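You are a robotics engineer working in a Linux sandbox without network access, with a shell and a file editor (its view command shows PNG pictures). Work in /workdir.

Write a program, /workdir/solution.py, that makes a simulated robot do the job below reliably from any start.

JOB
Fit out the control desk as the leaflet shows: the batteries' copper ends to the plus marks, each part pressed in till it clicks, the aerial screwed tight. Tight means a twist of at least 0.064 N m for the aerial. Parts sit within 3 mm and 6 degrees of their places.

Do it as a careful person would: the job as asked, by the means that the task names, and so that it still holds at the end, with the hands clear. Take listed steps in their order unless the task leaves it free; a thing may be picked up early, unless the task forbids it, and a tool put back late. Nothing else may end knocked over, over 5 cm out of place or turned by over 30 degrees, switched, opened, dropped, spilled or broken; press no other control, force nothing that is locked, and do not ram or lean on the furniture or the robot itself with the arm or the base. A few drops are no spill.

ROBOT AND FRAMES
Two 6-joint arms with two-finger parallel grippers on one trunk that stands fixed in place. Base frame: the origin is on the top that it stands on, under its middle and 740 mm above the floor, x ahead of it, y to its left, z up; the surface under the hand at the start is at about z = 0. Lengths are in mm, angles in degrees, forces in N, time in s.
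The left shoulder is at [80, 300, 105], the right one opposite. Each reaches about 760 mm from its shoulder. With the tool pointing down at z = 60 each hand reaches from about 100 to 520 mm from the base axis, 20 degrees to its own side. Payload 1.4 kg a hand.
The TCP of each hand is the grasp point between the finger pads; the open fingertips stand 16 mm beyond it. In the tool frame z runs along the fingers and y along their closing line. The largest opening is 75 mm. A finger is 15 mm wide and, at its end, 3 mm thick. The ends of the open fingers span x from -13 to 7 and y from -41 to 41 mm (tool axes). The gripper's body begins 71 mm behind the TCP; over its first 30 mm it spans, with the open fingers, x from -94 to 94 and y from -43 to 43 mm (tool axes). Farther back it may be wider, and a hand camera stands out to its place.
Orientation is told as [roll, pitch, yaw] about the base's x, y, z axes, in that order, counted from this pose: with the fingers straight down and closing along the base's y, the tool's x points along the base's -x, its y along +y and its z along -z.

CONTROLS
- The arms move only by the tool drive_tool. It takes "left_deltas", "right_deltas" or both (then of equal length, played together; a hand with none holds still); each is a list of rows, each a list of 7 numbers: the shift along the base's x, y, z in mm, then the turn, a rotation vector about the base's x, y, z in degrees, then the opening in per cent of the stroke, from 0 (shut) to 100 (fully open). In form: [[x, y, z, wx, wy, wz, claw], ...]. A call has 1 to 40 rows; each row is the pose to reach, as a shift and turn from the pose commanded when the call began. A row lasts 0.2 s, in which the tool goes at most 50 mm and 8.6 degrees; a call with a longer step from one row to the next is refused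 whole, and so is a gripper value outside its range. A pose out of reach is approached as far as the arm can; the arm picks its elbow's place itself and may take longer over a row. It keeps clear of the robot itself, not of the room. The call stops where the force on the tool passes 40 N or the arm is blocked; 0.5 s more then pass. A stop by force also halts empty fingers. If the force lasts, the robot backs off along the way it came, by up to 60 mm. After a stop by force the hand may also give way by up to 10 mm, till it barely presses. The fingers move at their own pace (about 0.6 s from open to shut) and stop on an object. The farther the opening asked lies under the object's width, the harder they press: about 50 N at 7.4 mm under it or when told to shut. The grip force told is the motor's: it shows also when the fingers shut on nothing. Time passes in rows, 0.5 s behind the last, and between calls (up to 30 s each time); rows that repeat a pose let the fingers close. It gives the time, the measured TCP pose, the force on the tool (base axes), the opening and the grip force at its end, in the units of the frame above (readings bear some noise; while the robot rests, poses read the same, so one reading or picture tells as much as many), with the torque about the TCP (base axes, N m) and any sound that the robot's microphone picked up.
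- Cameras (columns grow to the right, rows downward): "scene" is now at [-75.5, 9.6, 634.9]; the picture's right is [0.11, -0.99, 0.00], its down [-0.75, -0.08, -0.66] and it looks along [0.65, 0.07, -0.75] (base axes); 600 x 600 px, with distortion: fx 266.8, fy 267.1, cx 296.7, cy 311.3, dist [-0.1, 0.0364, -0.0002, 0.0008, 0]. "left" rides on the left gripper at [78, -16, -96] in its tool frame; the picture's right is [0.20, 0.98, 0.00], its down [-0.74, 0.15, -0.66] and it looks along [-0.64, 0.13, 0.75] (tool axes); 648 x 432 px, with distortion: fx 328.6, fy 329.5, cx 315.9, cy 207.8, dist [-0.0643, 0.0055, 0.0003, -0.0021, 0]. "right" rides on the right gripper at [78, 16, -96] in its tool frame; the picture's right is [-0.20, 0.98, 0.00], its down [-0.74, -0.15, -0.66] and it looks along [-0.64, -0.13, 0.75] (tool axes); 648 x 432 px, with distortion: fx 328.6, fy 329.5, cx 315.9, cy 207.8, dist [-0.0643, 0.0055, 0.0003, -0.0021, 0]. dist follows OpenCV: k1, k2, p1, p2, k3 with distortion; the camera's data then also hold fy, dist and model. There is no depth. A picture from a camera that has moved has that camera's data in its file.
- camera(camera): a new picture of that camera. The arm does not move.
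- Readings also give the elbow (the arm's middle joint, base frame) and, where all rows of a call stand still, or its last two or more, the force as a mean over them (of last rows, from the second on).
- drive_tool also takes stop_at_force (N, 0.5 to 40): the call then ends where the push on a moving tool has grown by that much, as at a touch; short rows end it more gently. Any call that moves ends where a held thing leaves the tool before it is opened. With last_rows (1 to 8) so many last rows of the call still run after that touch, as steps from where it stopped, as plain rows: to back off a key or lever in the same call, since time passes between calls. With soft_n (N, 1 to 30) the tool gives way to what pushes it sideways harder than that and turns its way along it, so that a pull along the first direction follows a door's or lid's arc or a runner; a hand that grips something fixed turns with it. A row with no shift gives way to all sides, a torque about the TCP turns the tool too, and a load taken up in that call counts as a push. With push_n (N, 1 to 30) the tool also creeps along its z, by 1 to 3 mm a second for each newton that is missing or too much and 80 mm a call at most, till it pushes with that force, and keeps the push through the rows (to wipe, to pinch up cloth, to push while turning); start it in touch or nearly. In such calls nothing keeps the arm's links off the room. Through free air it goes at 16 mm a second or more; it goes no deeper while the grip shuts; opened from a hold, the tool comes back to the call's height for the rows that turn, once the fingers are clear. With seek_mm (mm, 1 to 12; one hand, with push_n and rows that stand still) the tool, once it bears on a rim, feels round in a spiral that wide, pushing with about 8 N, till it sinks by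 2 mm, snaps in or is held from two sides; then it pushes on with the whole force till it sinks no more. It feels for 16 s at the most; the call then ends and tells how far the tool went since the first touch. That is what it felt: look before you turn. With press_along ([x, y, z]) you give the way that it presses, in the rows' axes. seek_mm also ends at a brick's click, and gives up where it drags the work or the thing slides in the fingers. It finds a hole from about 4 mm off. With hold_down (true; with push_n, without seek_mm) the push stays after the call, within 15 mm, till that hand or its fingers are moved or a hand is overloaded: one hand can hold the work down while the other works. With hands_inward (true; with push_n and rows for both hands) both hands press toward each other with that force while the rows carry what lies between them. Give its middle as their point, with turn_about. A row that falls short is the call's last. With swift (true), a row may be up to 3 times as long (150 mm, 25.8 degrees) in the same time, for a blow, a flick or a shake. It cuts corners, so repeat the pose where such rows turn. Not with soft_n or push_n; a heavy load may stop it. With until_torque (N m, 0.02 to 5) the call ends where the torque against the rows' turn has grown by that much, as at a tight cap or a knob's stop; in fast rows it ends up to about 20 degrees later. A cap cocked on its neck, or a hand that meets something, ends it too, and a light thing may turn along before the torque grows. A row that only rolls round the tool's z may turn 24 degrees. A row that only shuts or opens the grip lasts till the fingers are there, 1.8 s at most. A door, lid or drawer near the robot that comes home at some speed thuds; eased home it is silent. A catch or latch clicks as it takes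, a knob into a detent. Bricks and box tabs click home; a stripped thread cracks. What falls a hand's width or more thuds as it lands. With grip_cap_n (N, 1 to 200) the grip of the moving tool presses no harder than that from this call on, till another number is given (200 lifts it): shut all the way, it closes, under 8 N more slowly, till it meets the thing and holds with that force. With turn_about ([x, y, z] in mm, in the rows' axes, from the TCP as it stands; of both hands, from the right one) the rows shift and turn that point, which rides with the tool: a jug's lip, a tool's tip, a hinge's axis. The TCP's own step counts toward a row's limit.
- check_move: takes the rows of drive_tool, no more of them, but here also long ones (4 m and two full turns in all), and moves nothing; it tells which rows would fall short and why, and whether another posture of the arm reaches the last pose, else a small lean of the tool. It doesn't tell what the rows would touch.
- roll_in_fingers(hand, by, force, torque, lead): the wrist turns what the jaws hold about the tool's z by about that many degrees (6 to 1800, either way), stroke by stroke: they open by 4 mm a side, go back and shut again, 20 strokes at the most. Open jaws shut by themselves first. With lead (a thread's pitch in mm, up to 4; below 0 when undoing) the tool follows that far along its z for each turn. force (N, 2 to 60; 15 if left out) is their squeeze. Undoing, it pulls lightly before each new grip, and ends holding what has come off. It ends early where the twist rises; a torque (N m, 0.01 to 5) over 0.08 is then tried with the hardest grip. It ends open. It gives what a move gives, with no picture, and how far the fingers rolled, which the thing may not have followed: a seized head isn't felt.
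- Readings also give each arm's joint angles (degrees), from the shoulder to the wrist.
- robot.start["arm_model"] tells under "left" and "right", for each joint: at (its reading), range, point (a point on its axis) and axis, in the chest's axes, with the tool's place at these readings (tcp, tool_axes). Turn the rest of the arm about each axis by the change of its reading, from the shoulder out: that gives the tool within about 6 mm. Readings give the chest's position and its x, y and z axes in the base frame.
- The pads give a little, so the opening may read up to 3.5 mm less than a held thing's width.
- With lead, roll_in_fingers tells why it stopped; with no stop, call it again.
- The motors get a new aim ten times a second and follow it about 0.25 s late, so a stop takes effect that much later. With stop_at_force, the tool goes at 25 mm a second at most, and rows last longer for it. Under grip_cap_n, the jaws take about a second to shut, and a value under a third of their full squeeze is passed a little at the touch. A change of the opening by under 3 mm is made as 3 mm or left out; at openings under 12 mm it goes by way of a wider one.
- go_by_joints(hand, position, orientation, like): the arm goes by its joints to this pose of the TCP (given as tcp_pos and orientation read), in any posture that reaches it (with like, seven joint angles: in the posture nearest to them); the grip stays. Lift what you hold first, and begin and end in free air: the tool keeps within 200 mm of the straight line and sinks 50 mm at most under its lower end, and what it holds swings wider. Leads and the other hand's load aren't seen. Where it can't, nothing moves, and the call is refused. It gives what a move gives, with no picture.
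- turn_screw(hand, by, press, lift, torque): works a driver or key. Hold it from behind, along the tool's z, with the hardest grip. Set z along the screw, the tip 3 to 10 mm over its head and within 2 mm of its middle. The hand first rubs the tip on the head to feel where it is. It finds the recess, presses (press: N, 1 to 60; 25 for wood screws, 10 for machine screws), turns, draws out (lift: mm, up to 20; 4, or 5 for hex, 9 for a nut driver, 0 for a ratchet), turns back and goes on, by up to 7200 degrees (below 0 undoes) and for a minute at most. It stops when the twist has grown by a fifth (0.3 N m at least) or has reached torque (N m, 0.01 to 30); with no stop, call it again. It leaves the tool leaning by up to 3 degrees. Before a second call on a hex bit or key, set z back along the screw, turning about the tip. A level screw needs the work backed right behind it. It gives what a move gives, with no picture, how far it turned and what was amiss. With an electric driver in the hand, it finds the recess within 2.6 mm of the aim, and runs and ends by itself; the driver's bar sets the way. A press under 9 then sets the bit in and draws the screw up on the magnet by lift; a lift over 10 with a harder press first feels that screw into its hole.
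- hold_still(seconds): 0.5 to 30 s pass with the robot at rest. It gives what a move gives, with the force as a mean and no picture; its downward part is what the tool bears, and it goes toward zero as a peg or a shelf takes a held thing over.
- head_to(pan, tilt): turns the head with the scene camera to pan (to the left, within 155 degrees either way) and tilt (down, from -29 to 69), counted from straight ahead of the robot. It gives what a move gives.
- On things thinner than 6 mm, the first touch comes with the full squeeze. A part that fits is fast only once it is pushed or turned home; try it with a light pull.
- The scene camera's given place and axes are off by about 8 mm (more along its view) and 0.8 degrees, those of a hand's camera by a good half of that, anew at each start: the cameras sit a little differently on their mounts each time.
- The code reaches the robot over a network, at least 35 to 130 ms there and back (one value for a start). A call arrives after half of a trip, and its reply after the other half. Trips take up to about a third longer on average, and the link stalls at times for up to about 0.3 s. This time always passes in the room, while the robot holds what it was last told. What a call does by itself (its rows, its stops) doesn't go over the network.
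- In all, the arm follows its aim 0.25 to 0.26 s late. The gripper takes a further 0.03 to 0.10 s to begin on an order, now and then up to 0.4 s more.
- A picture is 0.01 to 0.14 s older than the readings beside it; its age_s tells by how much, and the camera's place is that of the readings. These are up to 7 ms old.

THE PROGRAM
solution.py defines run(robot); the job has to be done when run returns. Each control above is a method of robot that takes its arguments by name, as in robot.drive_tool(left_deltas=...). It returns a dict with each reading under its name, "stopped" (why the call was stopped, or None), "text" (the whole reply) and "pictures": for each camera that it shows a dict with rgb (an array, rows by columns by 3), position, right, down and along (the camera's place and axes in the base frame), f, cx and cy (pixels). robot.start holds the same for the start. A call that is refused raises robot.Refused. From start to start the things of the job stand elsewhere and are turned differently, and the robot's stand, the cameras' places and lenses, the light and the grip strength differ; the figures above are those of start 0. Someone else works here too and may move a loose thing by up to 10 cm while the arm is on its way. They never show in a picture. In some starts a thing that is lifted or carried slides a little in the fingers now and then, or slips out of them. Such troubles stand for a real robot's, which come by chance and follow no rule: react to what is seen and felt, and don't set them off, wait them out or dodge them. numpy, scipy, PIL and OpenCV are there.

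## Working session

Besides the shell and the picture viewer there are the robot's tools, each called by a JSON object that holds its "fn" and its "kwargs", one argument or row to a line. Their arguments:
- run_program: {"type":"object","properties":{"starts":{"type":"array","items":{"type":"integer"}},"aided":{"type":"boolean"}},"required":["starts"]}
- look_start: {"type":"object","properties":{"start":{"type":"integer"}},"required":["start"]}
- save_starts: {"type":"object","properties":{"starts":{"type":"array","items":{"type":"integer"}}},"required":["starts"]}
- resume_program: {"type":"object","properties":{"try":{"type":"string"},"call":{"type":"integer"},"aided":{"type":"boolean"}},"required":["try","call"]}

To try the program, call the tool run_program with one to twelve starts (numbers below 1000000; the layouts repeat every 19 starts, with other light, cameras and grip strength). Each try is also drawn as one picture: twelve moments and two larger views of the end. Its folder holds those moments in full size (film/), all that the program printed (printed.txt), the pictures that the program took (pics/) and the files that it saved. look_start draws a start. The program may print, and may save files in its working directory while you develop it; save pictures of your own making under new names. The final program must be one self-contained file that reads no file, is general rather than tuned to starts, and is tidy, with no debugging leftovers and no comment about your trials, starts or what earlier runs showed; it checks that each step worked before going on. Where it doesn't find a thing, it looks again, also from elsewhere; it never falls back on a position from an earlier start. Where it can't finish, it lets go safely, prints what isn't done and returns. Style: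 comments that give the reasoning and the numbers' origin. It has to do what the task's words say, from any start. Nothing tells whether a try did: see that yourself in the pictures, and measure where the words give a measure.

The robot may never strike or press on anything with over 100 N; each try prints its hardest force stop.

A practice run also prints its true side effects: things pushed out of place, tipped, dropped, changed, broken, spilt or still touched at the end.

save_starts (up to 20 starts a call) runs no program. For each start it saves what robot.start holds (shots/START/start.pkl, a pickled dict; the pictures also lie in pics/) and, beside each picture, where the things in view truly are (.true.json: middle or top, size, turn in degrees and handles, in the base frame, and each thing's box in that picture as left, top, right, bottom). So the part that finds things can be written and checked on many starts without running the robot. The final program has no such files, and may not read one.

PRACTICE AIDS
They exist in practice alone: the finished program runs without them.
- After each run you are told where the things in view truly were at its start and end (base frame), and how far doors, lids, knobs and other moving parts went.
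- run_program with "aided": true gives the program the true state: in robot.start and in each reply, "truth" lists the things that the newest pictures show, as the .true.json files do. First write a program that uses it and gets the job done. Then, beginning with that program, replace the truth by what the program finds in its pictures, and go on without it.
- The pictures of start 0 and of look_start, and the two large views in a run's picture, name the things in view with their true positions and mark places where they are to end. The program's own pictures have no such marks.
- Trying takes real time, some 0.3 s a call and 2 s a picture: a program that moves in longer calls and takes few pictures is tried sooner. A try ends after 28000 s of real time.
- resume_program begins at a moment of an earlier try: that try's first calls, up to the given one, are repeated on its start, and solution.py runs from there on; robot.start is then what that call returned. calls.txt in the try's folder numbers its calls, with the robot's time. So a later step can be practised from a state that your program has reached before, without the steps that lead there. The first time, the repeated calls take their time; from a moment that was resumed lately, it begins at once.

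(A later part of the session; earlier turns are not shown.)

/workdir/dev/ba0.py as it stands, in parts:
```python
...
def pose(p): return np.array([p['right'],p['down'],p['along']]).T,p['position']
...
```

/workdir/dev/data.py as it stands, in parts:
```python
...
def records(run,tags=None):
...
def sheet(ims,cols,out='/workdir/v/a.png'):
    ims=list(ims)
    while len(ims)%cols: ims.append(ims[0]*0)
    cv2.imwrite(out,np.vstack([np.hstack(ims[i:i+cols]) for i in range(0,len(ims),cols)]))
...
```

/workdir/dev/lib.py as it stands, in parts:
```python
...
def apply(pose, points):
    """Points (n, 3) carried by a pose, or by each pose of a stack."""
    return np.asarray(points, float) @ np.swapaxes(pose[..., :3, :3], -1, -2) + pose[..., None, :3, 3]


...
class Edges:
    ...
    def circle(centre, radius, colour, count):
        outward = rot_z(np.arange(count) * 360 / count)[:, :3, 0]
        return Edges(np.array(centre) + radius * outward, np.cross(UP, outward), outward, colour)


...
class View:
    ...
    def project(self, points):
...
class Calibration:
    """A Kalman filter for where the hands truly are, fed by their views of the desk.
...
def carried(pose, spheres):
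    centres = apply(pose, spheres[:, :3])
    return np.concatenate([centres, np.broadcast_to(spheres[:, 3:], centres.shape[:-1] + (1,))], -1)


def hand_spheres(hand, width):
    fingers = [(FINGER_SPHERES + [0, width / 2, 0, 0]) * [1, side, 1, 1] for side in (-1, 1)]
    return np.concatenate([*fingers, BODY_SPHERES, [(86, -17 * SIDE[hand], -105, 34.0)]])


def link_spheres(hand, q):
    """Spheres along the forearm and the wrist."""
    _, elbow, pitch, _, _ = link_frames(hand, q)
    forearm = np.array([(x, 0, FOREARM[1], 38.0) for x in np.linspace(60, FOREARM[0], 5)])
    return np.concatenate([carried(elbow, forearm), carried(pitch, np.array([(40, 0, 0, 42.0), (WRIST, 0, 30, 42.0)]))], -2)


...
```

```bash
cd /workdir && cat src/65* src/70*
```

```text
# ---------------------------------------------------------------------------
# Planning: routes through joint space, grasps, and where to set a part down to take it anew
# ---------------------------------------------------------------------------

PARKED = {hand: np.array([25.0 * side, -20.0, 65.0, 75.0, 0.0, 0.0]) for hand, side in SIDE.items()}
ROUTE_MARGIN = 25.0  # the arm trails its command and cuts corners
HOVER = 45.0  # from this far back along the fingers the camera has the part in full view
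LIFT = 35.0
SLACK = 4.0  # each finger passes a part by this much
REGRASP = 60.0  # what setting a part down and taking it again costs, in the units of tool_costs


def other_hand(hand):
    return "right" if hand == "left" else "left"


def room_at(arm, q, spheres, boxes):
    """The clearance of the arm at each of a stack of read joint angles."""
    own = carried(arm.calibration.tool(arm.hand, q), spheres)
    return np.minimum(clearance(np.concatenate([own, link_spheres(arm.hand, q)], -2), boxes), own_clearance(arm.hand, q))


def find_route(arm, goal, boxes, opening=0.0):
    """The cheapest way to the goal, straight or by way of lifted postures."""
    hand, spheres, ends = arm.hand, arm.spheres(opening), np.array([arm.q, goal])
    nodes = [*ends]
    for q in ends:
        tool = forward(hand, q)
        inward = unit((BASE[hand] - tool[:3, 3]) * [1, 1, 0])
        nodes += [solve(hand, shift(*(up * UP + back * inward)) @ tool) for up, back in ((35, 0), (80, 10), (130, 60), (60, -60))]
        nodes.append(np.r_[np.clip(q[0], -50, 50), PARKED[hand][1:5], q[5]])
    nodes = np.array([np.clip(q, JOINT_MIN + 2, JOINT_MAX - 2) for q in nodes if np.isfinite(q).all()])
    end_room, end_places = room_at(arm, ends, spheres, boxes), forward(hand, ends)[:, :3, 3]

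    def leg_cost(a, b):
        rows = len(joints_between(hand, a, b))
        q = np.linspace(a, b, 2 * rows + 1)[1:]
        # Near its two ends the route can't have more room than they have.
        away = norm(forward(hand, q)[:, None, :3, 3] - end_places)
        wanted = np.minimum(ROUTE_MARGIN, (end_room + 0.4 * away).min(1))
        room = room_at(arm, q, spheres, boxes)
        if (room < np.minimum(wanted - 2, 0.4 * wanted)).any():
            return np.inf
        return rows + 1 + 0.4 * np.maximum(wanted - room, 0).sum()

    cost, before, waiting = np.r_[0.0, np.full(len(nodes) - 1, np.inf)], {}, set(range(len(nodes)))
    while 1 in waiting:
        here = min(waiting, key=lambda k: cost[k])
        if cost[here] == np.inf:
            raise Setback(f"no clear way for the {hand} arm")
        waiting.remove(here)
        for there in sorted(waiting):
            if 1 in waiting and cost[here] + 2 < min(cost[there], cost[1]):
                through = cost[here] + leg_cost(nodes[here], nodes[there])
                if through < cost[there]:
                    cost[there], before[there] = through, here
    route = [1]
    while before[route[0]]:
        route.insert(0, before[route[0]])
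    return nodes[route]


def way_in(tools):
    """The poses that the hand passes as it comes along its fingers, and goes straight up with the part."""
    tools = tools[..., None, :, :]
    return np.concatenate([tools @ shift(z=[0, -12, -26, -HOVER]), shift(z=[LIFT]) @ tools], -3)


def tool_costs(bench, arm, tools, widths, without=None, leeway=0.0):
    """What speaks against taking or leaving a part at each of a stack of tool poses; inf where it can't be done.

    Once a move is under way, a leeway (mm and degrees) keeps small changes from undoing its plan.
    """
    hand, shape = arm.hand, tools.shape[:-2]
    tools, widths = tools.reshape(-1, 4, 4), np.broadcast_to(widths, shape).ravel()
    lean = angle_between(tools[:, :3, 2], -UP)
    costs = np.where(lean < 62 + 2 * leeway, 0.15 * lean, np.inf)
    for _, failed, extra in [failure for failure in bench.failures if failure[0] == hand]:
        costs[(norm(tools[:, :3, 3] - failed[:3, 3]) < 12) & (norm(tools[:, :3, :3] - failed[:3, :3]).max(-1) < 0.1)] += extra
    chosen = np.flatnonzero(costs < np.inf)
    stops = way_in(tools[chosen])
    q = arm.calibration.joints(hand, stops)
    spare, own = joint_room(q).min(1), np.nan_to_num(own_clearance(hand, q).min(1))
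    costs[chosen] += np.where((spare > 3 - leeway) & (own > -8 - leeway), np.maximum(15 - spare, 0) + 1.5 * np.maximum(20 - own, 0), np.inf)
    costs[chosen] += 0.01 * abs(np.nan_to_num(q[:, 0, 5])) + 0.05 * np.maximum(norm(tools[chosen, :3, 3] - BASE[hand]) - 380, 0)
    groups = (bench.floor(), placed(bench.desk, DESK_BULK),
              bench.clutter(without) + arm_boxes(other_hand(hand), PARKED[other_hand(hand)]))
    for width in np.unique(widths):
        live = (widths[chosen] == width) & (costs[chosen] < np.inf)
        spheres = np.concatenate([carried(stops[live], hand_spheres(hand, width + 2 * SLACK)), link_spheres(hand, q[live])], -2)
        for boxes, plenty, passed in zip(groups, (4, 6, 12), (1, 5, 5)):  # leaving never brings the ground nearer
            room = clearance(spheres[:, :passed], boxes, plenty).min(1)
            costs[chosen[live]] += np.where(room > 0.7 - leeway, 40 * (1 - room / plenty) ** 2, np.inf)
    return costs.reshape(shape)


def hold_costs(bench, arms, thing, poses, holds=None):
    """For the thing at each of the poses, each hand and each hold: the least cost over its twins, and that tool pose."""
    kind = thing.kind
    tools = poses[:, None, None] @ kind.twins[None, None] @ kind.holds[None, :, None]
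    costs = np.full((len(poses), len(arms), *tools.shape[1:3]), np.inf)
    for side, arm in enumerate(arms):
        for_arm = slice(None) if holds is None else holds[side]
        if len(kind.holds[for_arm]):
            costs[:, side][:, for_arm] = tool_costs(bench, arm, tools[:, for_arm], kind.widths[for_arm, None], thing)
    return costs.min(-1), np.take_along_axis(tools[:, None], costs.argmin(-1)[..., None, None, None], 3)[:, :, :, 0]


def free_placements(bench, thing, rest, count):
    """Poses for the thing on level ground with room round it, at some spread places."""
    kind = thing.kind
    x, y = grid(np.arange(-230, 131, 15.0), np.arange(-285, 286, 15.0))
    spots = apply(bench.board, np.c_[x, y, np.zeros(len(x))])
    spots[:, 2] = Ground((bench.board, BOARD_HALF)).height(spots)
    size = norm(apply(rest, kind.shape.corners)[:, :2]).max() + 4
    probes = np.c_[spots[:, :2], np.full(len(x), BOARD_TOP + 2), np.full(len(x), size)][:, None]
    room = clearance(probes, placed(bench.desk, DESK_BULK) + bench.clutter(thing), 70)
    even = (abs((abs(np.c_[x, y]) - BOARD_HALF).max(1)) > size) & (clearance(probes, placed(bench.board, BATTERY_PEGS)) > 0)
    merit = np.where(even & (room > 12), room - 0.15 * norm(spots - (290, 0, 0)), -np.inf)
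    chosen = []
    while len(chosen) < count and merit.max() > -np.inf:
        chosen.append(spots[merit.argmax()])
        merit[norm(spots - chosen[-1]) < 100] = -np.inf
    alike = np.sum((rest @ kind.twins @ inverse(rest))[:, 2, 2] > 0.9999)  # turns about the vertical that change nothing
    return np.array([shift(*spot) @ rot_z(yaw) @ rest for spot in chosen for yaw in np.arange(0, 360 / alike, 30)]).reshape(-1, 4, 4)


def turning_room(bench, arm, tool, axis, thing):
    """The angles about the vertical through axis, in falling order, that the hand can turn through from this pose."""
    angles = np.arange(240, -241, -6.0)
    q = arm.calibration.joints(arm.hand, shift(*axis) @ rot_z(angles) @ shift(*-axis) @ tool)
    clear = joint_room(q) > 6
    idle = other_hand(arm.hand)
    boxes = bench.obstacles(thing) + arm_boxes(idle, PARKED[idle])
    if clear.any():
        clear[clear] = room_at(arm, q[clear], hand_spheres(arm.hand, 14 + 2 * SLACK), boxes) > 6
    runs = np.cumsum(~clear)
    return angles[clear & (runs == runs[len(angles) // 2]) | (angles == 0)]


class Plan:
    """How to take a thing, and where to put it: on the ground, or in its seat if stopover is None."""

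    def __init__(self, cost, thing, arm, hold, tool, stopover=None):
        self.cost, self.thing, self.arm, self.hold, self.tool, self.stopover = cost, thing, arm, hold, tool, stopover


def plan_move(bench, arms, thing, seat, stops):
    """The first move of the cheapest chain of grasps that ends with the thing in its seat, setting it down at most stops times."""
    take, tools = (each[0] for each in hold_costs(bench, arms, thing, thing.pose[None]))
    fit_in = hold_costs(bench, arms, thing, (bench.desk @ seat.local)[None])[0][0]
    onward, choice = fit_in, np.full(fit_in.shape, -1)
    if stops and take.min() < np.inf:
        stopovers = np.concatenate([free_placements(bench, thing, rest, 2 + stops * 2) for rest in thing.kind.steady[:stops]])
        # With one stop only the holds that are good at one end or the other matter.
        useful = (take < take.min() + 30) | (fit_in < fit_in.min() + 20) if stops == 1 else None
        there = hold_costs(bench, arms, thing, stopovers, useful)[0]
        for _ in range(2 * stops - 1 if len(stopovers) else 0):
            via = there + REGRASP + (there + onward).min((1, 2))[:, None, None]
            onward, choice = np.minimum(fit_in, via.min(0)), np.where(fit_in <= via.min(0), -1, via.argmin(0))
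    total = take + onward
    best = np.unravel_index(total.argmin(), total.shape)
    return Plan(total[best], thing, arms[best[0]], best[1], tools[best], stopovers[choice[best]] if choice[best] >= 0 else None)


def best_plan(bench, arms, seat):
    """The simplest good plan for any loose part that suits the seat."""
    plans = []
    for stops, good_enough in enumerate((85, 200, np.inf)):
        for thing in bench.loose(seat.kind):
            plans.append(plan_move(bench, arms, thing, seat, stops))
            if stops and plans[-1].cost < good_enough:
                break
        best = min(plans, key=lambda plan: plan.cost, default=None)
        if best is not None and best.cost < good_enough:
            return best
    return None


# ---------------------------------------------------------------------------
# Getting about and looking round
# ---------------------------------------------------------------------------


class Surveyor:
    """Moves the arms through free air, calibrates them on the desk and finds the loose parts."""

    def __init__(self, robot):
        self.robot = robot
        self.bench = self.first_look()
        self.arms = [Arm(robot, hand, self.bench.calibration) for hand in SIDE]
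        half = np.add(BOARD_HALF, ZONE_MARGIN)
        self.spots = np.stack(grid(np.arange(-half[0], 200, 30), np.arange(-half[1], half[1], 30), [5.0]), 1)  # on the board
        self.interest = np.where((abs(self.spots[:, :2]) < np.add(BOARD_HALF, 20)).all(1), 1.0, 0.4)

    def first_look(self):
        picture = self.robot.start["pictures"]["scene"]
        for pan, tilt in ((0, 50), (-20, 45), (20, 45)):
            try:
                return Bench(picture)
            except Setback:
                self.robot.head_to(pan=pan, tilt=tilt)
                picture = self.robot.camera(camera="scene")["pictures"]["scene"]
        return Bench(picture)

    def other(self, arm):
        return self.arms[arm is self.arms[0]]

    def route(self, arm, q, opening=0.0):
        idle = self.other(arm)
        return find_route(arm, q, self.bench.obstacles(arm.load) + arm_boxes(idle.hand, idle.q), opening)

    def park(self, arm):
        if abs(arm.q - PARKED[arm.hand]).max() > 5:
            arm.follow(self.route(arm, PARKED[arm.hand]))

    def travel(self, arm, q, opening=None):
        """One arm works at a time; the other waits high up on its own side."""
        self.park(self.other(arm))
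        self.carry(arm, self.route(arm, q, opening or 0.0), opening)

    def carry(self, arm, route, opening=None):
        start = arm.tool
        arm.follow(route, opening)
        self.feel_load(arm, start)

    def feel_load(self, arm, since=None):
        """Fingers that have shut have lost their part, here or on the way from the pose since."""
        if arm.load is not None and arm.width < 2:
            thing, arm.load, self.bench.spilled = arm.load, None, True
            self.bench.things.remove(thing)
            for pose in poses_between(arm.tool if since is None else since, arm.tool, 60.0, 360.0):
                self.miss(pose[:3, 3], 110)
            raise Setback(f"the {thing.kind.name} has slipped out of the fingers")

    def clear_postures(self, arm, tools, margin):
        """The joint angles of those tool poses that are in easy reach and have this much room."""
        q = self.bench.calibration.joints(arm.hand, tools)
        q = q[joint_room(q) > 5]
        idle = other_hand(arm.hand)
        boxes = self.bench.obstacles() + arm_boxes(idle, PARKED[idle])
        return q[room_at(arm, q, hand_spheres(arm.hand, OPEN), boxes) > margin] if len(q) else q

    def calibrate(self, arm):
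        """Three pictures of the desk from different sides give the arm's joint offsets and the camera's mount."""
        bench, calibration = self.bench, self.bench.calibration
        yaw, tilt = grid(np.arange(-180, 180, 15.0), (0, -15, -25))
        postures = self.clear_postures(arm, shift(*bench.desk[:3, 3]) @ rot_z(yaw) @ rot_y(tilt) @ TOOL_DOWN @ shift(z=-105), 12)
        sights = unit((forward(arm.hand, postures) @ arm.mount)[:, :3, 3] - bench.desk[:3, 3])
        pictures, tried, views, mounted = [self.robot.start["pictures"][arm.hand]], [], [], 0.0
        while len(views) < 3:
            if len(tried) >= min(8, len(postures)):
                raise Setback(f"the {arm.hand} hand's camera doesn't find the desk")
            effort = abs(postures - arm.q).sum(1) / 3000
            tried.append(np.argmin(effort + (sights @ sights[tried].T).max(1) if tried else effort))
            self.travel(arm, postures[tried[-1]])
            pictures.append(arm.look().picture)
            if not views:
                arm.mount, mounted = find_mount(arm.hand, pictures)
            view = arm.view(pictures[-1])
            # The scene camera's picture is too coarse to be sure which way round the desk stands.
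            starts = [(bench.desk, 15, 2.5)] if views else [(bench.desk @ rot_z(flip), 39, 7.5) for flip in (0, 180)]
            seen = max((search_desk(bench.outline, view, *start) for start in starts), key=lambda found: found.count)
            log("  desk", gap(bench.desk, seen.pose), seen.share, seen.count, "mount", mounted)  #DEV
            if seen.share > 0.7 and seen.count > 100 and mounted > 0.6:
                if apart(bench.desk, seen.pose)[1] > 90:
                    calibration.move_desk(bench.desk @ rot_z(180))
                before = bench.desk
                calibration.learn(arm.hand, arm.q, seen)
                bench.move_all(bench.desk @ inverse(before))
                views.append((view, inverse(seen.pose) @ view.pose))
        arm.balance = desk_balance(views[0][0], views[0][0].pose @ inverse(views[0][1]))
        for view, from_desk in views:
            view = arm.view(view.picture, bench.desk @ from_desk @ inverse(arm.mount))
            bench.read_marks(view, bench.desk)
            bench.absorb(view)

    def plan_lookouts(self, arm, spots):
        """Postures from which the hand's camera looks down on the bench, and which spots each one shows well."""
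        x, y, yaw, pitch = grid(np.arange(60, 480, 70.0), SIDE[arm.hand] * np.arange(-60, 510, 70.0),
                                np.arange(-180, 180, 45.0), (0.0, 22.0))
        tools = shift(x, y, 160) @ rot_z(yaw) @ rot_y(pitch) @ TOOL_DOWN
        postures = self.clear_postures(arm, tools, 20)
        view = View(self.robot.start["pictures"][arm.hand], arm.mount)
        cover_hand(view, STILL, OPEN)
        view.blocked = cv2.dilate(view.blocked, np.ones((31, 31), np.uint8))  # room for the rest of a part
        view.blocked[:25] = view.blocked[-25:] = view.blocked[:, :25] = view.blocked[:, -25:] = 1
        view.blockers, shown = self.bench.blockers() + ARM_FEET, []
        for view.pose in self.bench.calibration.tool(arm.hand, postures) @ arm.mount:
            shown.append(view.sees(spots) * ramp(norm(spots - view.eye), 430, 320))
        return postures, np.array(shown)

    def miss(self, place, reach):
        """A part has gone from this place: the ground round it has to be seen anew, and first."""
        self.interest = np.maximum(self.interest, 0.2) + 10 * (norm(apply(self.bench.board, self.spots)[:, :2] - place[:2]) < reach)

    def survey(self, kinds, limit):
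        """Looks round, with at most limit pictures, until all parts of these kinds are found.
        A doubtful one gets two more looks from close by."""
        bench, lookouts, looks = self.bench, None, {}
        spots = apply(bench.board, self.spots)
        spots[:, 2] = bench.ground().height(spots) + 5
        for _ in range(limit):
            weights = self.interest * any(bench.wanting(kind) for kind in kinds)
            doubtful = [thing for thing in bench.things if thing.score < SURE and thing.kind in kinds and looks.get(thing, 0) < 2]
            for thing in doubtful:
                weights[norm(spots - thing.place) < 40] += 10 * self.interest.max()
            if not weights.any():
                break
            lookouts = lookouts or [self.plan_lookouts(arm, spots) for arm in self.arms]
            choices = []
            for arm, (postures, shown) in zip(self.arms, lookouts):
                effort = 200 + abs(postures - arm.q).max(1) + 150 * (abs(self.other(arm).q - PARKED[other_hand(arm.hand)]).max() > 5)
                worth = shown @ weights / effort
                choices.append((worth.max(), worth.argmax(), arm, postures, shown))
            _, best, arm, postures, shown = max(choices, key=lambda choice: choice[0])
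            self.interest *= 1 - 0.85 * shown[best]
            for thing in doubtful:
                looks[thing] = looks.get(thing, 0) + shown[best][norm(spots - thing.place).argmin()]
            # The next look should come from somewhere else.
            shown *= np.minimum(abs(postures - postures[best]).max(1) / 80, 1)[:, None]
            self.travel(arm, postures[best], OPEN)
            bench.absorb(arm.look())

    def find_desk_again(self):
        """Looks from above, with both arms out of the way."""
        for arm in self.arms:
            self.park(arm)
        picture = self.robot.camera(camera="scene")["pictures"]["scene"]
        desk, score = desk_from_above(View(picture, None, neutralising(picture["rgb"])), self.bench.board)
        log("scene again", desk, score)  #DEV
        poses = [desk_pose(*desk) @ rot_z(flip) for flip in (0, 180)]
        pose = min(poses, key=lambda pose: apart(pose, self.bench.desk)[1])
        mm, degrees = apart(pose, self.bench.desk)
        if score > 0.3 and (mm > 20 or degrees > 5):  # less may be the scene camera's own error
            self.bench.calibration.move_desk(pose)
```

```bash
cd /workdir && cat src/75* src/78* dev/exp7.py dev/exp8.py dev/devtools.py dev/data.py
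```

```text
# ---------------------------------------------------------------------------
# Taking a part and setting it down
# ---------------------------------------------------------------------------

LEEWAY = 2.7  # mm and degrees by which a plan's margins may shrink while it is carried out
SLIDES = [shift(x, 0, z + 8) @ rot_y(swing) @ shift(z=-8) for x, z, swing in (  # the pads pinch 8 mm beyond the TCP
    (5, 0, 0), (-5, 0, 0), (0, 5, 0), (0, -5, 0), (0, 10, 0), (0, 0, 6), (0, 0, -6), (0, 0, 14), (0, 0, -14), (0, 0, 28), (0, 0, -28))]


class Handler(Surveyor):
    @contextmanager
    def trying(self, arm, tool):
        """What goes wrong at this tool pose counts against it in later plans."""
        try:
            yield
        except Setback as setback:
            self.bench.failures.append((arm.hand, tool, np.inf if isinstance(setback, OutOfReach) else 25.0))
            raise

    def reach(self, arm, tools, opening=None):
        """Goes through free air to the first of these poses, if the others can be reached from there."""
        q = self.bench.calibration.joints(arm.hand, tools)
        if joint_room(q).min() < 0:
            raise OutOfReach("a pose is out of reach")
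        self.park(self.other(arm))
        route = self.route(arm, q[0], opening or 0.0)
        # Near its own base only the robot itself knows how far it will go.
        if own_clearance(arm.hand, q).min() < 20 and not arm.can_pass(route, tools[1:]):
            raise OutOfReach("the arm can't get that close to itself")
        self.carry(arm, route, opening)

    def hover(self, plan):
        """Looks at the thing from just short of the grasp, and gives the grasp as it then is."""
        bench, arm, thing, tool = self.bench, plan.arm, plan.thing, plan.tool
        kind, width = thing.kind, thing.kind.widths[plan.hold]
        for _ in range(3):
            self.reach(arm, way_in(tool)[[3, 0, 4]], width + 2 * SLACK)
            view = arm.look()
            bench.absorb(view)
            keep("hover", view=view, kind=kind.name, pose=thing.pose, width=arm.width, tool=arm.tool)  #DEV
            if thing not in bench.things or thing.view is not view:
                bench.doubt(thing)
                raise Setback(f"the {kind.name} isn't as it was last seen")
            tools = thing.pose @ kind.twins @ kind.holds[plan.hold]
            changes = np.array([apart(tool, each) for each in tools])
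            costs = tool_costs(bench, arm, tools, width, thing, LEEWAY) + 0.1 * changes[:, 1]
            log("   hover", kind.name, thing.place, "moved", changes[costs.argmin()], "cost", costs.min(), "score", thing.score, "rise", thing.rise)  #DEV
            if costs.min() > plan.cost + 40:
                raise Setback(f"there is no room to take the {kind.name} that way")
            tool = tools[costs.argmin()]
            if (changes[costs.argmin()] < (15, 20)).all():
                break
        return tool

    def close_in(self, arm, tool):
        """Goes from a hover along the fingers to the grasp."""
        arm.straight(tool @ shift(z=-HOVER))
        arm.straight(tool @ shift(z=-24))
        arm.ease(tool, 3)
        if apart(arm.tool, tool)[0] > 4.5:
            arm.straight(tool @ shift(z=-HOVER))
            raise Setback("the fingers met something on their way")

    def take(self, plan):
        arm, thing = plan.arm, plan.thing
        width = thing.kind.widths[plan.hold]
        with self.trying(arm, plan.tool):
            tool = self.hover(plan)
            planned, tool = inverse(tool) @ thing.pose, shift(z=thing.rise) @ tool
            self.bench.doubt(thing)  # till it is seen in the fingers
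            self.close_in(arm, tool)
            arm.grip(0)
            if abs(arm.width - width + 1.5) > 4:  # the pads give by up to 3.5 mm
                self.let_go(arm, max(arm.width, width))
                raise Setback(f"the fingers missed the {thing.kind.name}")
            # The pads centre the part and square it, so only a miss along them or about their closing line lasts.
            arm.load, arm.in_hand = thing, nudged(planned, gap(planned, inverse(arm.tool) @ tool @ planned) * [1, 0, 1, 0, 1, 0])
            arm.straight(shift(z=LIFT) @ arm.tool, 7.0)
            arm.match = np.inf
            self.check_load(arm, arm.look())

    def check_load(self, arm, view, blockers=()):
        """Finds how the part lies in the fingers. If it fits worse than before, it may have slid or swung."""
        self.feel_load(arm)
        tool, kind, view.blockers = arm.tool, arm.load.kind, list(blockers)
        turn = np.kron(np.eye(2), tool[:3, :3])

        def fitted(start, mm):
            trust = turn @ np.diag((mm * np.array([1, 0.7, 1, 1, 2, 1])) ** -2) @ turn.T
            return fit(kind.shape, tool @ start, [view], trust, (3 * mm + 2, 2 * mm + 1, 3, 2))

        best = fitted(arm.in_hand, 1.5)
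        if best.share < arm.match - 0.15:
            slid = max((fitted(slide @ arm.in_hand, 3.0) for slide in [STILL, *SLIDES]), key=lambda found: found.count)
            best = slid if slid.count > best.count * (1.03 if arm.match == np.inf else 1.15) else best
        log("   load", gap(arm.in_hand, inverse(tool) @ best.pose), "share", best.share, best.count, "w", arm.width)  #DEV
        keep("load", view=view, kind=kind.name, pose=best.pose, width=arm.width, tool=tool)  #DEV
        if best.share < 0.35:
            raise Setback(f"the {kind.name} isn't seen in the fingers")
        arm.in_hand, arm.match, arm.load.pose = inverse(tool) @ best.pose, best.share, best.pose

    def let_go(self, arm, width, back=HOVER):
        """Opens just enough, and leaves along the fingers."""
        tool = arm.tool
        if arm.load is not None:
            arm.load.pose, arm.load = tool @ arm.in_hand, None
        arm.play([arm.read])  # a command beyond what the hand touches would make it leap once it is free
        arm.grip(width + 2 * SLACK)
        arm.straight(tool @ shift(z=-back), 9.0)

    def tool_for(self, arm, poses, leeway):
        """The best way to bring the part, as it lies in the fingers, to one of the poses: (cost, the part's pose)."""
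        poses = (poses[:, None] @ arm.load.kind.twins).reshape(-1, 4, 4)
        costs = tool_costs(self.bench, arm, poses @ inverse(arm.in_hand), arm.width, arm.load, leeway)
        return (costs.min(), poses[costs.argmin()]) if len(poses) else (np.inf, None)

    def set_down(self, arm, pose=None):
        """Puts the held part on the ground: at this pose if that can be done, else wherever there is room."""
        thing = arm.load
        cost, pose = (np.inf, None) if pose is None else self.tool_for(arm, pose[None], LEEWAY)
        for rest in thing.kind.steady:
            if cost == np.inf:
                cost, pose = self.tool_for(arm, free_placements(self.bench, thing, rest, 6), LEEWAY / 2)
        if cost == np.inf:
            raise Setback(f"there is nowhere to set the {thing.kind.name} down")
        tool = pose @ inverse(arm.in_hand)
        with self.trying(arm, tool):
            self.reach(arm, shift(z=[LIFT, 0]) @ tool)
            with suppress(Setback):  # a part that can't be made out in the fingers has to be put down all the more
                self.check_load(arm, arm.look())
            self.feel_load(arm)
            arm.straight(shift(z=8) @ pose @ inverse(arm.in_hand), 8.0)
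            for _ in range(6):  # the height is known to some 5 mm: down until the hand no longer follows
                before = arm.read[2, 3]
                arm.play([shift(z=-4) @ arm.aim])
                if before - arm.read[2, 3] < 1.8:
                    break
            log("   down", gap(pose, arm.tool @ arm.in_hand))  #DEV
            self.let_go(arm, arm.width + 2)
        thing.pose, thing.range = shift(z=self.bench.ground().lift(thing.kind, thing.pose)) @ thing.pose, np.inf
        self.bench.absorb(arm.look())


# ---------------------------------------------------------------------------
# Bringing a part into its socket, pressing it home, screwing the aerial tight
# ---------------------------------------------------------------------------

CAPTURE = 1.3  # mm; the sockets' play and the parts' chamfers take up this much
TOUCH = 5.0  # N; enough to slide a part in, too little to tilt it in the fingers on a rim
PRESS_STEPS = (12, 20, 27, 34, 41, 48, 55, 62)  # N as commanded; friction and the links' give take about a third
PRESS_LIMIT = 33.0  # N as read; push fits need up to 30, and a call stops at 40


class Misjudgement:
    """By how much the pictures may misplace the held part against its socket, as weights on a grid of errors.

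    The error is largest along the line of sight. Each touch on the rim, whose height is known, narrows it down.
    """

    def __init__(self, sight):
        self.errors = np.stack(grid(*[np.arange(-6, 6.1, 0.4)] * 3), 1)
        along = self.errors @ sight
        self.weights = np.exp(-0.5 * ((along / 2) ** 2 + (norm(self.errors) ** 2 - along**2) / 0.8**2))

    def entered(self, seen, depth):
        """The chance that the part is in its socket, given where it is seen to have come to rest."""
        true = seen - self.errors
        aside, height = norm(true[:, :2]), true[:, 2]
        inside = 0.5 * np.exp(-0.5 * (aside / 0.6) ** 2) * ramp(height, depth - 1.5, depth - 3) / depth
        on_rim = 0.04 * np.exp(-0.5 * ((height - depth) / 0.6) ** 2) * ramp(aside, 0.5 * CAPTURE, 1.3 * CAPTURE)
        inside, on_rim = self.weights @ inside, self.weights * (on_rim + 1e-6)
        self.weights = on_rim / on_rim.sum()  # if the search goes on, it was the rim
        return inside / (inside + on_rim.sum())

    def likeliest(self):
        """Where the part should seem to be for the best chance of going in."""
        likely = self.errors[np.argsort(-self.weights)[:400]], np.sort(self.weights)[::-1][:400]
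        near = np.exp(-0.5 * (norm(likely[0][:, None, :2] - likely[0][:, :2]) / (0.7 * CAPTURE)) ** 2) * likely[1]
        best = near[near.sum(1).argmax()]
        return best @ likely[0] / best.sum()


class Fitter(Handler):
    def see_desk(self, arm, view):
        """The desk's pose as this picture has it."""
        bench = self.bench
        view.blockers, bare = [(kind.shape.solids, pose) for kind, pose in bench.fitted()], view.blocked.copy()
        if arm.load is not None:
            view.cover(arm.load.kind.shape.solids, arm.tool @ arm.in_hand, 4)
        seen = fit(bench.outline, bench.desk, [view], [4, 4, 3, 1, 1, 2], (9, 6, 3, 2))
        if seen.share < 0.7:
            seen = max(seen, search_desk(bench.outline, view, bench.desk, 18, 7.5), key=lambda found: found.count)
        view.blocked = bare
        log("   desk", gap(bench.desk, seen.pose), seen.share, seen.count)  #DEV
        if seen.share < 0.5 or seen.count < 30:
            bench.desk_in_doubt = True
            raise Setback("the desk isn't where it was")
        mm, degrees = apart(bench.desk, level(seen.pose, DESK_TOP))
        if seen.share > 0.7 and (mm > 6 or degrees > 2):  # more than the calibration errs by
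            bench.calibration.move_desk(seen.pose)
        return seen.pose

    def sight(self, arm, local):
        """Measures the held part and its socket in one picture, so that the arm's own errors drop out."""
        view = arm.look()
        desk = self.see_desk(arm, view)
        self.check_load(arm, view, [(DESK_BODY, desk)])
        keep("lineup", view=view, kind=arm.load.kind.name, pose=arm.load.pose, desk=desk, width=arm.width, tool=arm.tool)  #DEV
        return desk @ local

    def touches(self, arm, seat, local):
        """Sets the part on its socket again and again; yields the light push on it, and the chance that it is in."""
        self.reach(arm, shift(z=[max(LIFT, seat.depth + 24), 0]) @ self.bench.desk @ local @ inverse(arm.in_hand))
        target = self.sight(arm, local)
        error = Misjudgement(unit(target[:3, 3] - (arm.tool @ arm.mount)[:3, 3]))
        for _ in range(7):
            aim = shift(*(error.likeliest() + seat.depth * UP))
            log("   aim", error.likeliest())  #DEV
            arm.ease(shift(z=9) @ aim @ target @ inverse(arm.in_hand), 2)
            target = self.sight(arm, local)
            arm.ease(shift(z=1) @ aim @ target @ inverse(arm.in_hand), 3)
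            arm.play([shift(z=-2.5) @ arm.aim, shift(z=-5) @ arm.aim])
            push = Push(arm)
            push.to(TOUCH)
            target = self.sight(arm, local)
            chance = error.entered(gap(target, arm.load.pose)[:3], seat.depth)
            log("   touch", gap(target, arm.load.pose), "of", seat.depth, "chance", chance)  #DEV
            yield push, chance
            push.to(0.0)
            arm.straight(shift(z=seat.depth + 6 - gap(target, arm.load.pose)[2]) @ arm.tool, 4.0)

    def press(self, arm, push):
        """Pushes harder step by step until the part clicks."""
        try:
            for force in PRESS_STEPS:
                if arm.heard("snap", "click") or arm.force[2] > PRESS_LIMIT:
                    break
                push.to(force)
            push.release()
        except Stopped:
            push.force = 0.0  # the robot has taken its command back
        return arm.heard("snap", "click")

    def fit_in(self, arm, seat):
        bench, thing = self.bench, arm.load
        cost, pose = self.tool_for(arm, (bench.desk @ seat.local)[None], LEEWAY)
        if cost == np.inf:
            raise Setback(f"the {seat.kind.name} can't be fitted as it is held")
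        local, pressed = inverse(bench.desk) @ pose, 0
        arm.sounds.clear()
        with self.trying(arm, pose @ inverse(arm.in_hand)):
            for count, (push, chance) in enumerate(self.touches(arm, seat, local)):
                if seat.kind is AERIAL:
                    if chance > 0.6:
                        break
                elif chance > (0.2 if count < 2 else 0.001) or arm.heard("snap", "click"):
                    pressed += chance > 0.5
                    if self.press(arm, push):
                        break
                    if pressed == 2:
                        raise Setback(f"the {seat.kind.name} doesn't click")
            else:
                raise Setback(f"the {seat.kind.name} doesn't go in")
        if seat.kind is AERIAL:
            return push
        self.let_go(arm, arm.width + 1, 35)
        bench.fill(seat, thing)
        self.inspect(arm, seat, local)

    def inspect(self, arm, seat, local):
        view = arm.look()
        desk = self.see_desk(arm, view)
        view.blockers = [(DESK_BODY, desk)]
        found = fit(seat.kind.shape, desk @ local, [view], [0.7, 0.7, 4, 2, 2, 2], (8, 5, 3, 2))
        log("   seated", gap(desk @ local, found.pose), found.share, colour_match(view, seat.kind, found.pose))  #DEV
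        keep("seated", view=view, kind=seat.kind.name, pose=found.pose, desk=desk, width=arm.width, tool=arm.tool)  #DEV
        return gap(desk @ local, found.pose)
def dump(b,tag):
    keep(tag,board=b.board,leaflet=b.leaflet,cal=b.calibration.state,plus=b.plus,things=[(t.kind.name,t.pose,t.score,t.range) for t in b.things],filled=[s.filled for s in b.seats])
def run(robot):
    robot=Spy(robot);t0=_time.process_time();S=Fitter(robot);b=S.bench
    for arm in S.arms: S.calibrate(arm)
    S.survey(KINDS,14);b.surveyed=True;dump(b,'survey');keep('arms',mounts=[a.mount for a in S.arms],bal=[a.balance for a in S.arms])
    for seat in b.seats[:-1]:
        for n in range(5):
            if seat.filled: break
            try:
                for a in S.arms:
                    if a.load is not None: S.set_down(a)
                if b.wanting(seat.kind,SURE): S.survey([seat.kind],4)
                p=best_plan(b,S.arms,seat)
                if p is None: log('NO PLAN',seat.kind.name);break
                log('PLAN',seat.kind.name,p.thing.place,p.arm.hand,p.hold,p.cost,p.stopover is not None)
                S.take(p)
                S.fit_in(p.arm,seat) if p.stopover is None else S.set_down(p.arm,p.stopover)
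            except Setback as e:
                log('SETBACK',e);print(e)
    print('t',robot.t,'cpu %.0f'%(_time.process_time()-t0),'pics',robot.pics,[int(s.filled) for s in b.seats])
def run(robot):
    robot=Spy(robot);S=Fitter(robot);b=S.bench;L,R=S.arms;cal=b.calibration
    rng=np.random.default_rng(int(b.desk[0,3]*100))
    if b.desk[1,3]>50:
        for arm in S.arms: S.calibrate(arm)
        target=np.array([300,110,270.])
        def lookpose(target,dist,dirn):
            n=40000
            T=shift(rng.uniform(100,450,n),rng.uniform(-400,-100,n),rng.uniform(150,450,n))@rot_z(rng.uniform(-180,180,n))@rot_y(rng.uniform(-110,110,n))@rot_z(rng.uniform(-180,180,n))@TOOL_DOWN
            q=cal.joints('right',T);ok=joint_room(q)>8;T,q=T[ok],q[ok];C=T@R.mount
            d=target-C[:,:3,3];want=C[:,:3,:3]@unit(np.array([0,-.25,1]))
            cost=angle_between(d,want)+abs(norm(d)-dist)/5+angle_between(d,dirn)/2+100*(own_clearance('right',q)<40)
            return q[cost.argmin()]
        def shot():
            v=R.look();keep('hand',view=v,q=L.q,cal=cal.state,width=L.width,rtool=R.tool,rwidth=R.width)
        def go(a,q,o=None): a.follow([q],o)
        S.travel(L,np.array([-35,0,70,85,0,0.]));go(L,np.array([-38,0,85,85,0,0.]),45)
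        target=apply(L.tool,[(-30,0,-110)])[0];go(R,lookpose(target,340,np.array([0,1,0.])))
        for roll in (-115,-80,-45,-10,25,60,95,115):
            go(L,np.array([-38,0,85,85,0,roll]));shot()
        for q in ([-38,0,85,50,0,0],[-38,0,85,20,45,0],[-38,0,85,20,-45,60]):
            go(L,np.array(q,float));shot()
        go(L,np.array([-38,0,85,85,0,50.]),10);shot();L.grip(75);shot()
    else:
        S.travel(L,np.array([0,0,80,75,0,0.]));n=0
        while n<700:
            if n%100==0: L.grip((22,50,32)[n//100%3])
            near=n%4==0
            r,az=(rng.uniform(220,380),rng.uniform(-105,-65)) if near else (rng.uniform(90,240),rng.uniform(-110,60))
            T=shift(*BASE['left'])@rot_z(az)@shift(r,0,rng.uniform(15,130))@rot_z(rng.uniform(-180,180))@rot_y(rng.uniform(-60,60)*(rng.random()<.75))@rot_x(rng.normal()*8)@TOOL_DOWN
            A=shift(*(rot_z(az+90)[:3,0]*110 if near else rot_z(az)[:3,0]*110))@T
            q=solve('left',np.array(poses_between(A,T,12,5)))
            if joint_room(q).min()<3 or own_clearance('left',q[0])<60: continue
            d=norm(np.r_[carried(T,hand_spheres('left',40)),link_spheres('left',q[-1])][:,:2]).min()
            if (d>110 if near else own_clearance('left',q[-1])>45): continue
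            aims=list(forward('left',np.linspace(L.q,q[0],7)[1:]))+[T]
            if max(apart(L.aim,a)[1] for a in aims)>170: continue
            n+=1;r=robot.r.check_move(left_deltas=L.rows(aims));keep('probe',T=T,A=aims[-2],text=r['text'],width=L.width)
import pickle as _pickle, time as _time, json as _json
np.set_printoptions(precision=1, suppress=True, linewidth=220)
_LOG = open("dev.txt", "w")
def log(*a):
    print(*[round(float(x), 2) if isinstance(x, (float, np.floating)) else x for x in a], file=_LOG); _LOG.flush()
_KEEP = open("keep.pkl", "wb")
def keep(tag, **k):
    """dumps records; Views are stored without their pixels (pics/ has them, in order)"""
    def slim(v):
        if isinstance(v, View):
            return dict(n=v.picture.get("n"), cam=v.picture.get("cam"), pose=v.pose, balance=v.balance)
        return v
    _pickle.dump((tag, {a: slim(b) for a, b in k.items()}), _KEEP); _KEEP.flush()
class Spy:
    def __init__(s, robot):
        s.r = robot; s.start = robot.start; s.Refused = robot.Refused; s.n = 0; s.pics = 0; s.truth = list(robot.start.get("truth", [])); s.t = 0
    def __getattr__(s, name):
        def call(**k):
            r = getattr(s.r, name)(**k); s.n += 1
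            if "truth" in r: s.truth = r["truth"]
            if name == "camera":
                s.pics += 1; r["pictures"][k["camera"]].update(n=s.pics, cam=k["camera"]); log(f"  #{s.n} pic {s.pics} {k['camera']}"); return r
            h = k.get("hand") or ("left" if "left_deltas" in k else "right" if "right_deltas" in k else s.__dict__.get("h", "left")); s.h = h
            extra = [l for l in r["text"].split("\n") if not l.startswith(("left_", "right_", "time", "chest", "head", "left joints", "right joints")) and l.strip()]
            s.t = r.get("time", s.t)
            log(f"  #{s.n} {name[:5]} {h[0]}", *[f"{len(b)}r {np.round(b[-1], 1)}" if "deltas" in a else f"{a}={b}" for a, b in k.items() if a != "hand"], "t", r.get("time"),
                *[np.array(r[h + "_" + a]) for a in ("tcp_pos", "orientation", "wrist_force", "gripper_width")] if "time" in r else [], *(["!!"] + extra if extra else []))
            return r
        return call
import sys,pickle,glob,json,os
sys.path.insert(0,'/workdir/dev')
from lib import *
np.set_printoptions(precision=1,suppress=True,linewidth=220)
def picfiles(run): return [f for f in sorted(glob.glob(f'/workdir/runs/{run}/pics/*.png'),key=lambda f:int(os.path.basename(f).split('_')[0])) if not os.path.basename(f).startswith('000')]
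def loadpic(f):
    j=json.load(open(f[:-4]+'.json'));j['rgb']=cv2.imread(f)[...,::-1].copy()
    if 'f' not in j: print(list(j))
    return j
def records(run,tags=None):
    F=picfiles(run);out=[]
    with open(f'/workdir/runs/{run}/keep.pkl','rb') as fh:
        while True:
            try: tag,k=pickle.load(fh)
            except EOFError: break
            if tags and tag not in tags: continue
            for a,b in list(k.items()):
                if isinstance(b,dict) and 'cam' in b and b['n']:
                    k[a]=View(loadpic(F[b['n']-1]),b['pose'],b['balance']);k[a].file=F[b['n']-1];k[a].n=b['n']
            out.append((tag,k))
    return out
def crop(view,point,half=60,scale=4,overlay=None,label=None):
    c=view.project(np.array([point],float))[0];x0,y0=np.round(c-half).astype(int)
    M=np.array([[scale,0,-x0*scale+(scale-1)/2],[0,scale,-y0*scale+(scale-1)/2]],float)
    im=cv2.warpAffine(view.picture['rgb'][...,::-1],M,(int(2*half*scale),)*2,flags=cv2.INTER_CUBIC)
    for px,col in overlay or []:
        for p in px@M[:,:2].T+M[:,2]: cv2.circle(im,tuple(int(round(v*4)) for v in p),4,col,-1,cv2.LINE_AA,2)
    im=im[::-1,::-1].copy()
    if label: cv2.putText(im,label,(3,14),0,0.45,(0,255,255),1,cv2.LINE_AA)
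    return im
def sheet(ims,cols,out='/workdir/v/a.png'):
    ims=list(ims)
    while len(ims)%cols: ims.append(ims[0]*0)
    cv2.imwrite(out,np.vstack([np.hstack(ims[i:i+cols]) for i in range(0,len(ims),cols)]))
K={k.name:k for k in KINDS}
def board_of(s):
    from layouts import layout
    L={t['name']:t for t in layout(s%19)};return shift(*L['radio board']['centre'][:2],9)@rot_z(L['radio board']['yaw']+90)
def prepared(run):
    s=int(run.split('start')[1]);R=records(run);B=board_of(s)
    end=[k for t,k in R if t=='end'][0];desk=desk_pose(*end['cal'][18:]);bal={}
    for t,k in R:
        if 'view' not in k: continue
        v=k['view'];cover_hand(v,v.pose@inverse(end['mounts'][k['hand']]),k['width'])
        if t=='desk' and k['hand'] not in bal:
            pts=apply(k['fit'],np.c_[(*grid(np.arange(-110,111,10.),[-62,26,62]),np.zeros(69))])
            px=v.project(pts);bal[k['hand']]=neutralising(v.lookup(v.picture['rgb'],px[v.shows(px)]))
        v.balance=np.float32(bal[k['hand']])
    return R,B,desk
def P(pos,ori):
    T=shift(*pos);T[:3,:3]=Rotation.from_euler('xyz',ori,degrees=True).as_matrix()@TOOL_DOWN[:3,:3];return T
```

```bash
cd /workdir/dev && cat > t21.py <<'E'
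from data import *
R=[k for t,k in records('014_start2',['hand'])]
ims=[]
for k in R:
    v=k['view'];cal=Calibration([0,0,0]);cal.state=k['cal']
    tool=cal.tool('left',k['q']);S=np.r_[carried(tool,hand_spheres('left',k['width'])),link_spheres('left',k['q']+cal.state[:6])]
    im=v.picture['rgb'][...,::-1].copy();im=cv2.resize(im,None,fx=1.5,fy=1.5)
    m=np.zeros(im.shape[:2],np.uint8)
    for s in S:
        c=v.project(s[None,:3])[0]*1.5;r=1.5*v.focal[0]*s[3]/((s[:3]-v.eye)@v.pose[:3,2])
        cv2.circle(m,tuple(c.round().astype(int)),int(max(r,1)),1,-1)
    cs=cv2.findContours(m,cv2.RETR_LIST,cv2.CHAIN_APPROX_NONE)[0];cv2.drawContours(im,cs,-1,(0,255,0),1)
    c=v.project(apply(tool,[(-30,0,-130)]))[0]*1.5
    x0=int(np.clip(c[0]-280,0,im.shape[1]-560));y0=int(np.clip(c[1]-270,0,im.shape[0]-540))
    ims.append(im[y0:y0+540,x0:x0+560]);print(k['q'],v.eye,np.round(v.pose[:3,1],2))
sheet(ims[:6],3);sheet(ims[6:12],3,'/workdir/v/b.png')
E
python3 t21.py
```

```text
[ -37.9    0.1   85.1   84.9   -0.  -114.5] [ 228.6 -229.3  408.1] [-0.8 -0.   0.5]
[-38.1   0.1  85.   85.    0.1 -80. ] [ 228.6 -229.3  408.1] [-0.8 -0.   0.5]
[-38.1   0.2  85.   85.1  -0.  -45.1] [ 228.6 -229.3  408.1] [-0.8 -0.   0.5]
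[-38.1   0.2  84.8  85.2   0.  -10. ] [ 228.6 -229.3  408.1] [-0.8 -0.   0.5]
[-38.1   0.2  84.9  85.2   0.1  24.8] [ 228.6 -229.3  408.1] [-0.8 -0.   0.5]
[-37.8   0.2  85.1  85.1  -0.1  60.2] [ 228.6 -229.3  408.1] [-0.8 -0.   0.5]
[-38.2   0.2  84.9  85.2   0.1  95. ] [ 228.6 -229.3  408.1] [-0.8 -0.   0.5]
[-37.9   0.2  84.9  85.   -0.  114.6] [ 228.6 -229.3  408.1] [-0.8 -0.   0.5]
[-37.9   0.1  84.9  50.3  -0.1   0.2] [ 228.6 -229.3  408.1] [-0.8 -0.   0.5]
[-38.1   0.1  84.9  20.7  44.7  -0.1] [ 228.6 -229.3  408.1] [-0.8 -0.   0.5]
[-38.   -0.2  85.2  19.8 -44.9  59.7] [ 228.6 -229.3  408.1] [-0.8 -0.   0.5]
[-38.    0.3  85.1  84.5   0.   50.2] [ 228.6 -229.3  408.1] [-0.8 -0.   0.5]
[-38.1   0.2  85.1  84.7   0.1  50. ] [ 228.6 -229.3  408.1] [-0.8 -0.   0.5]
```

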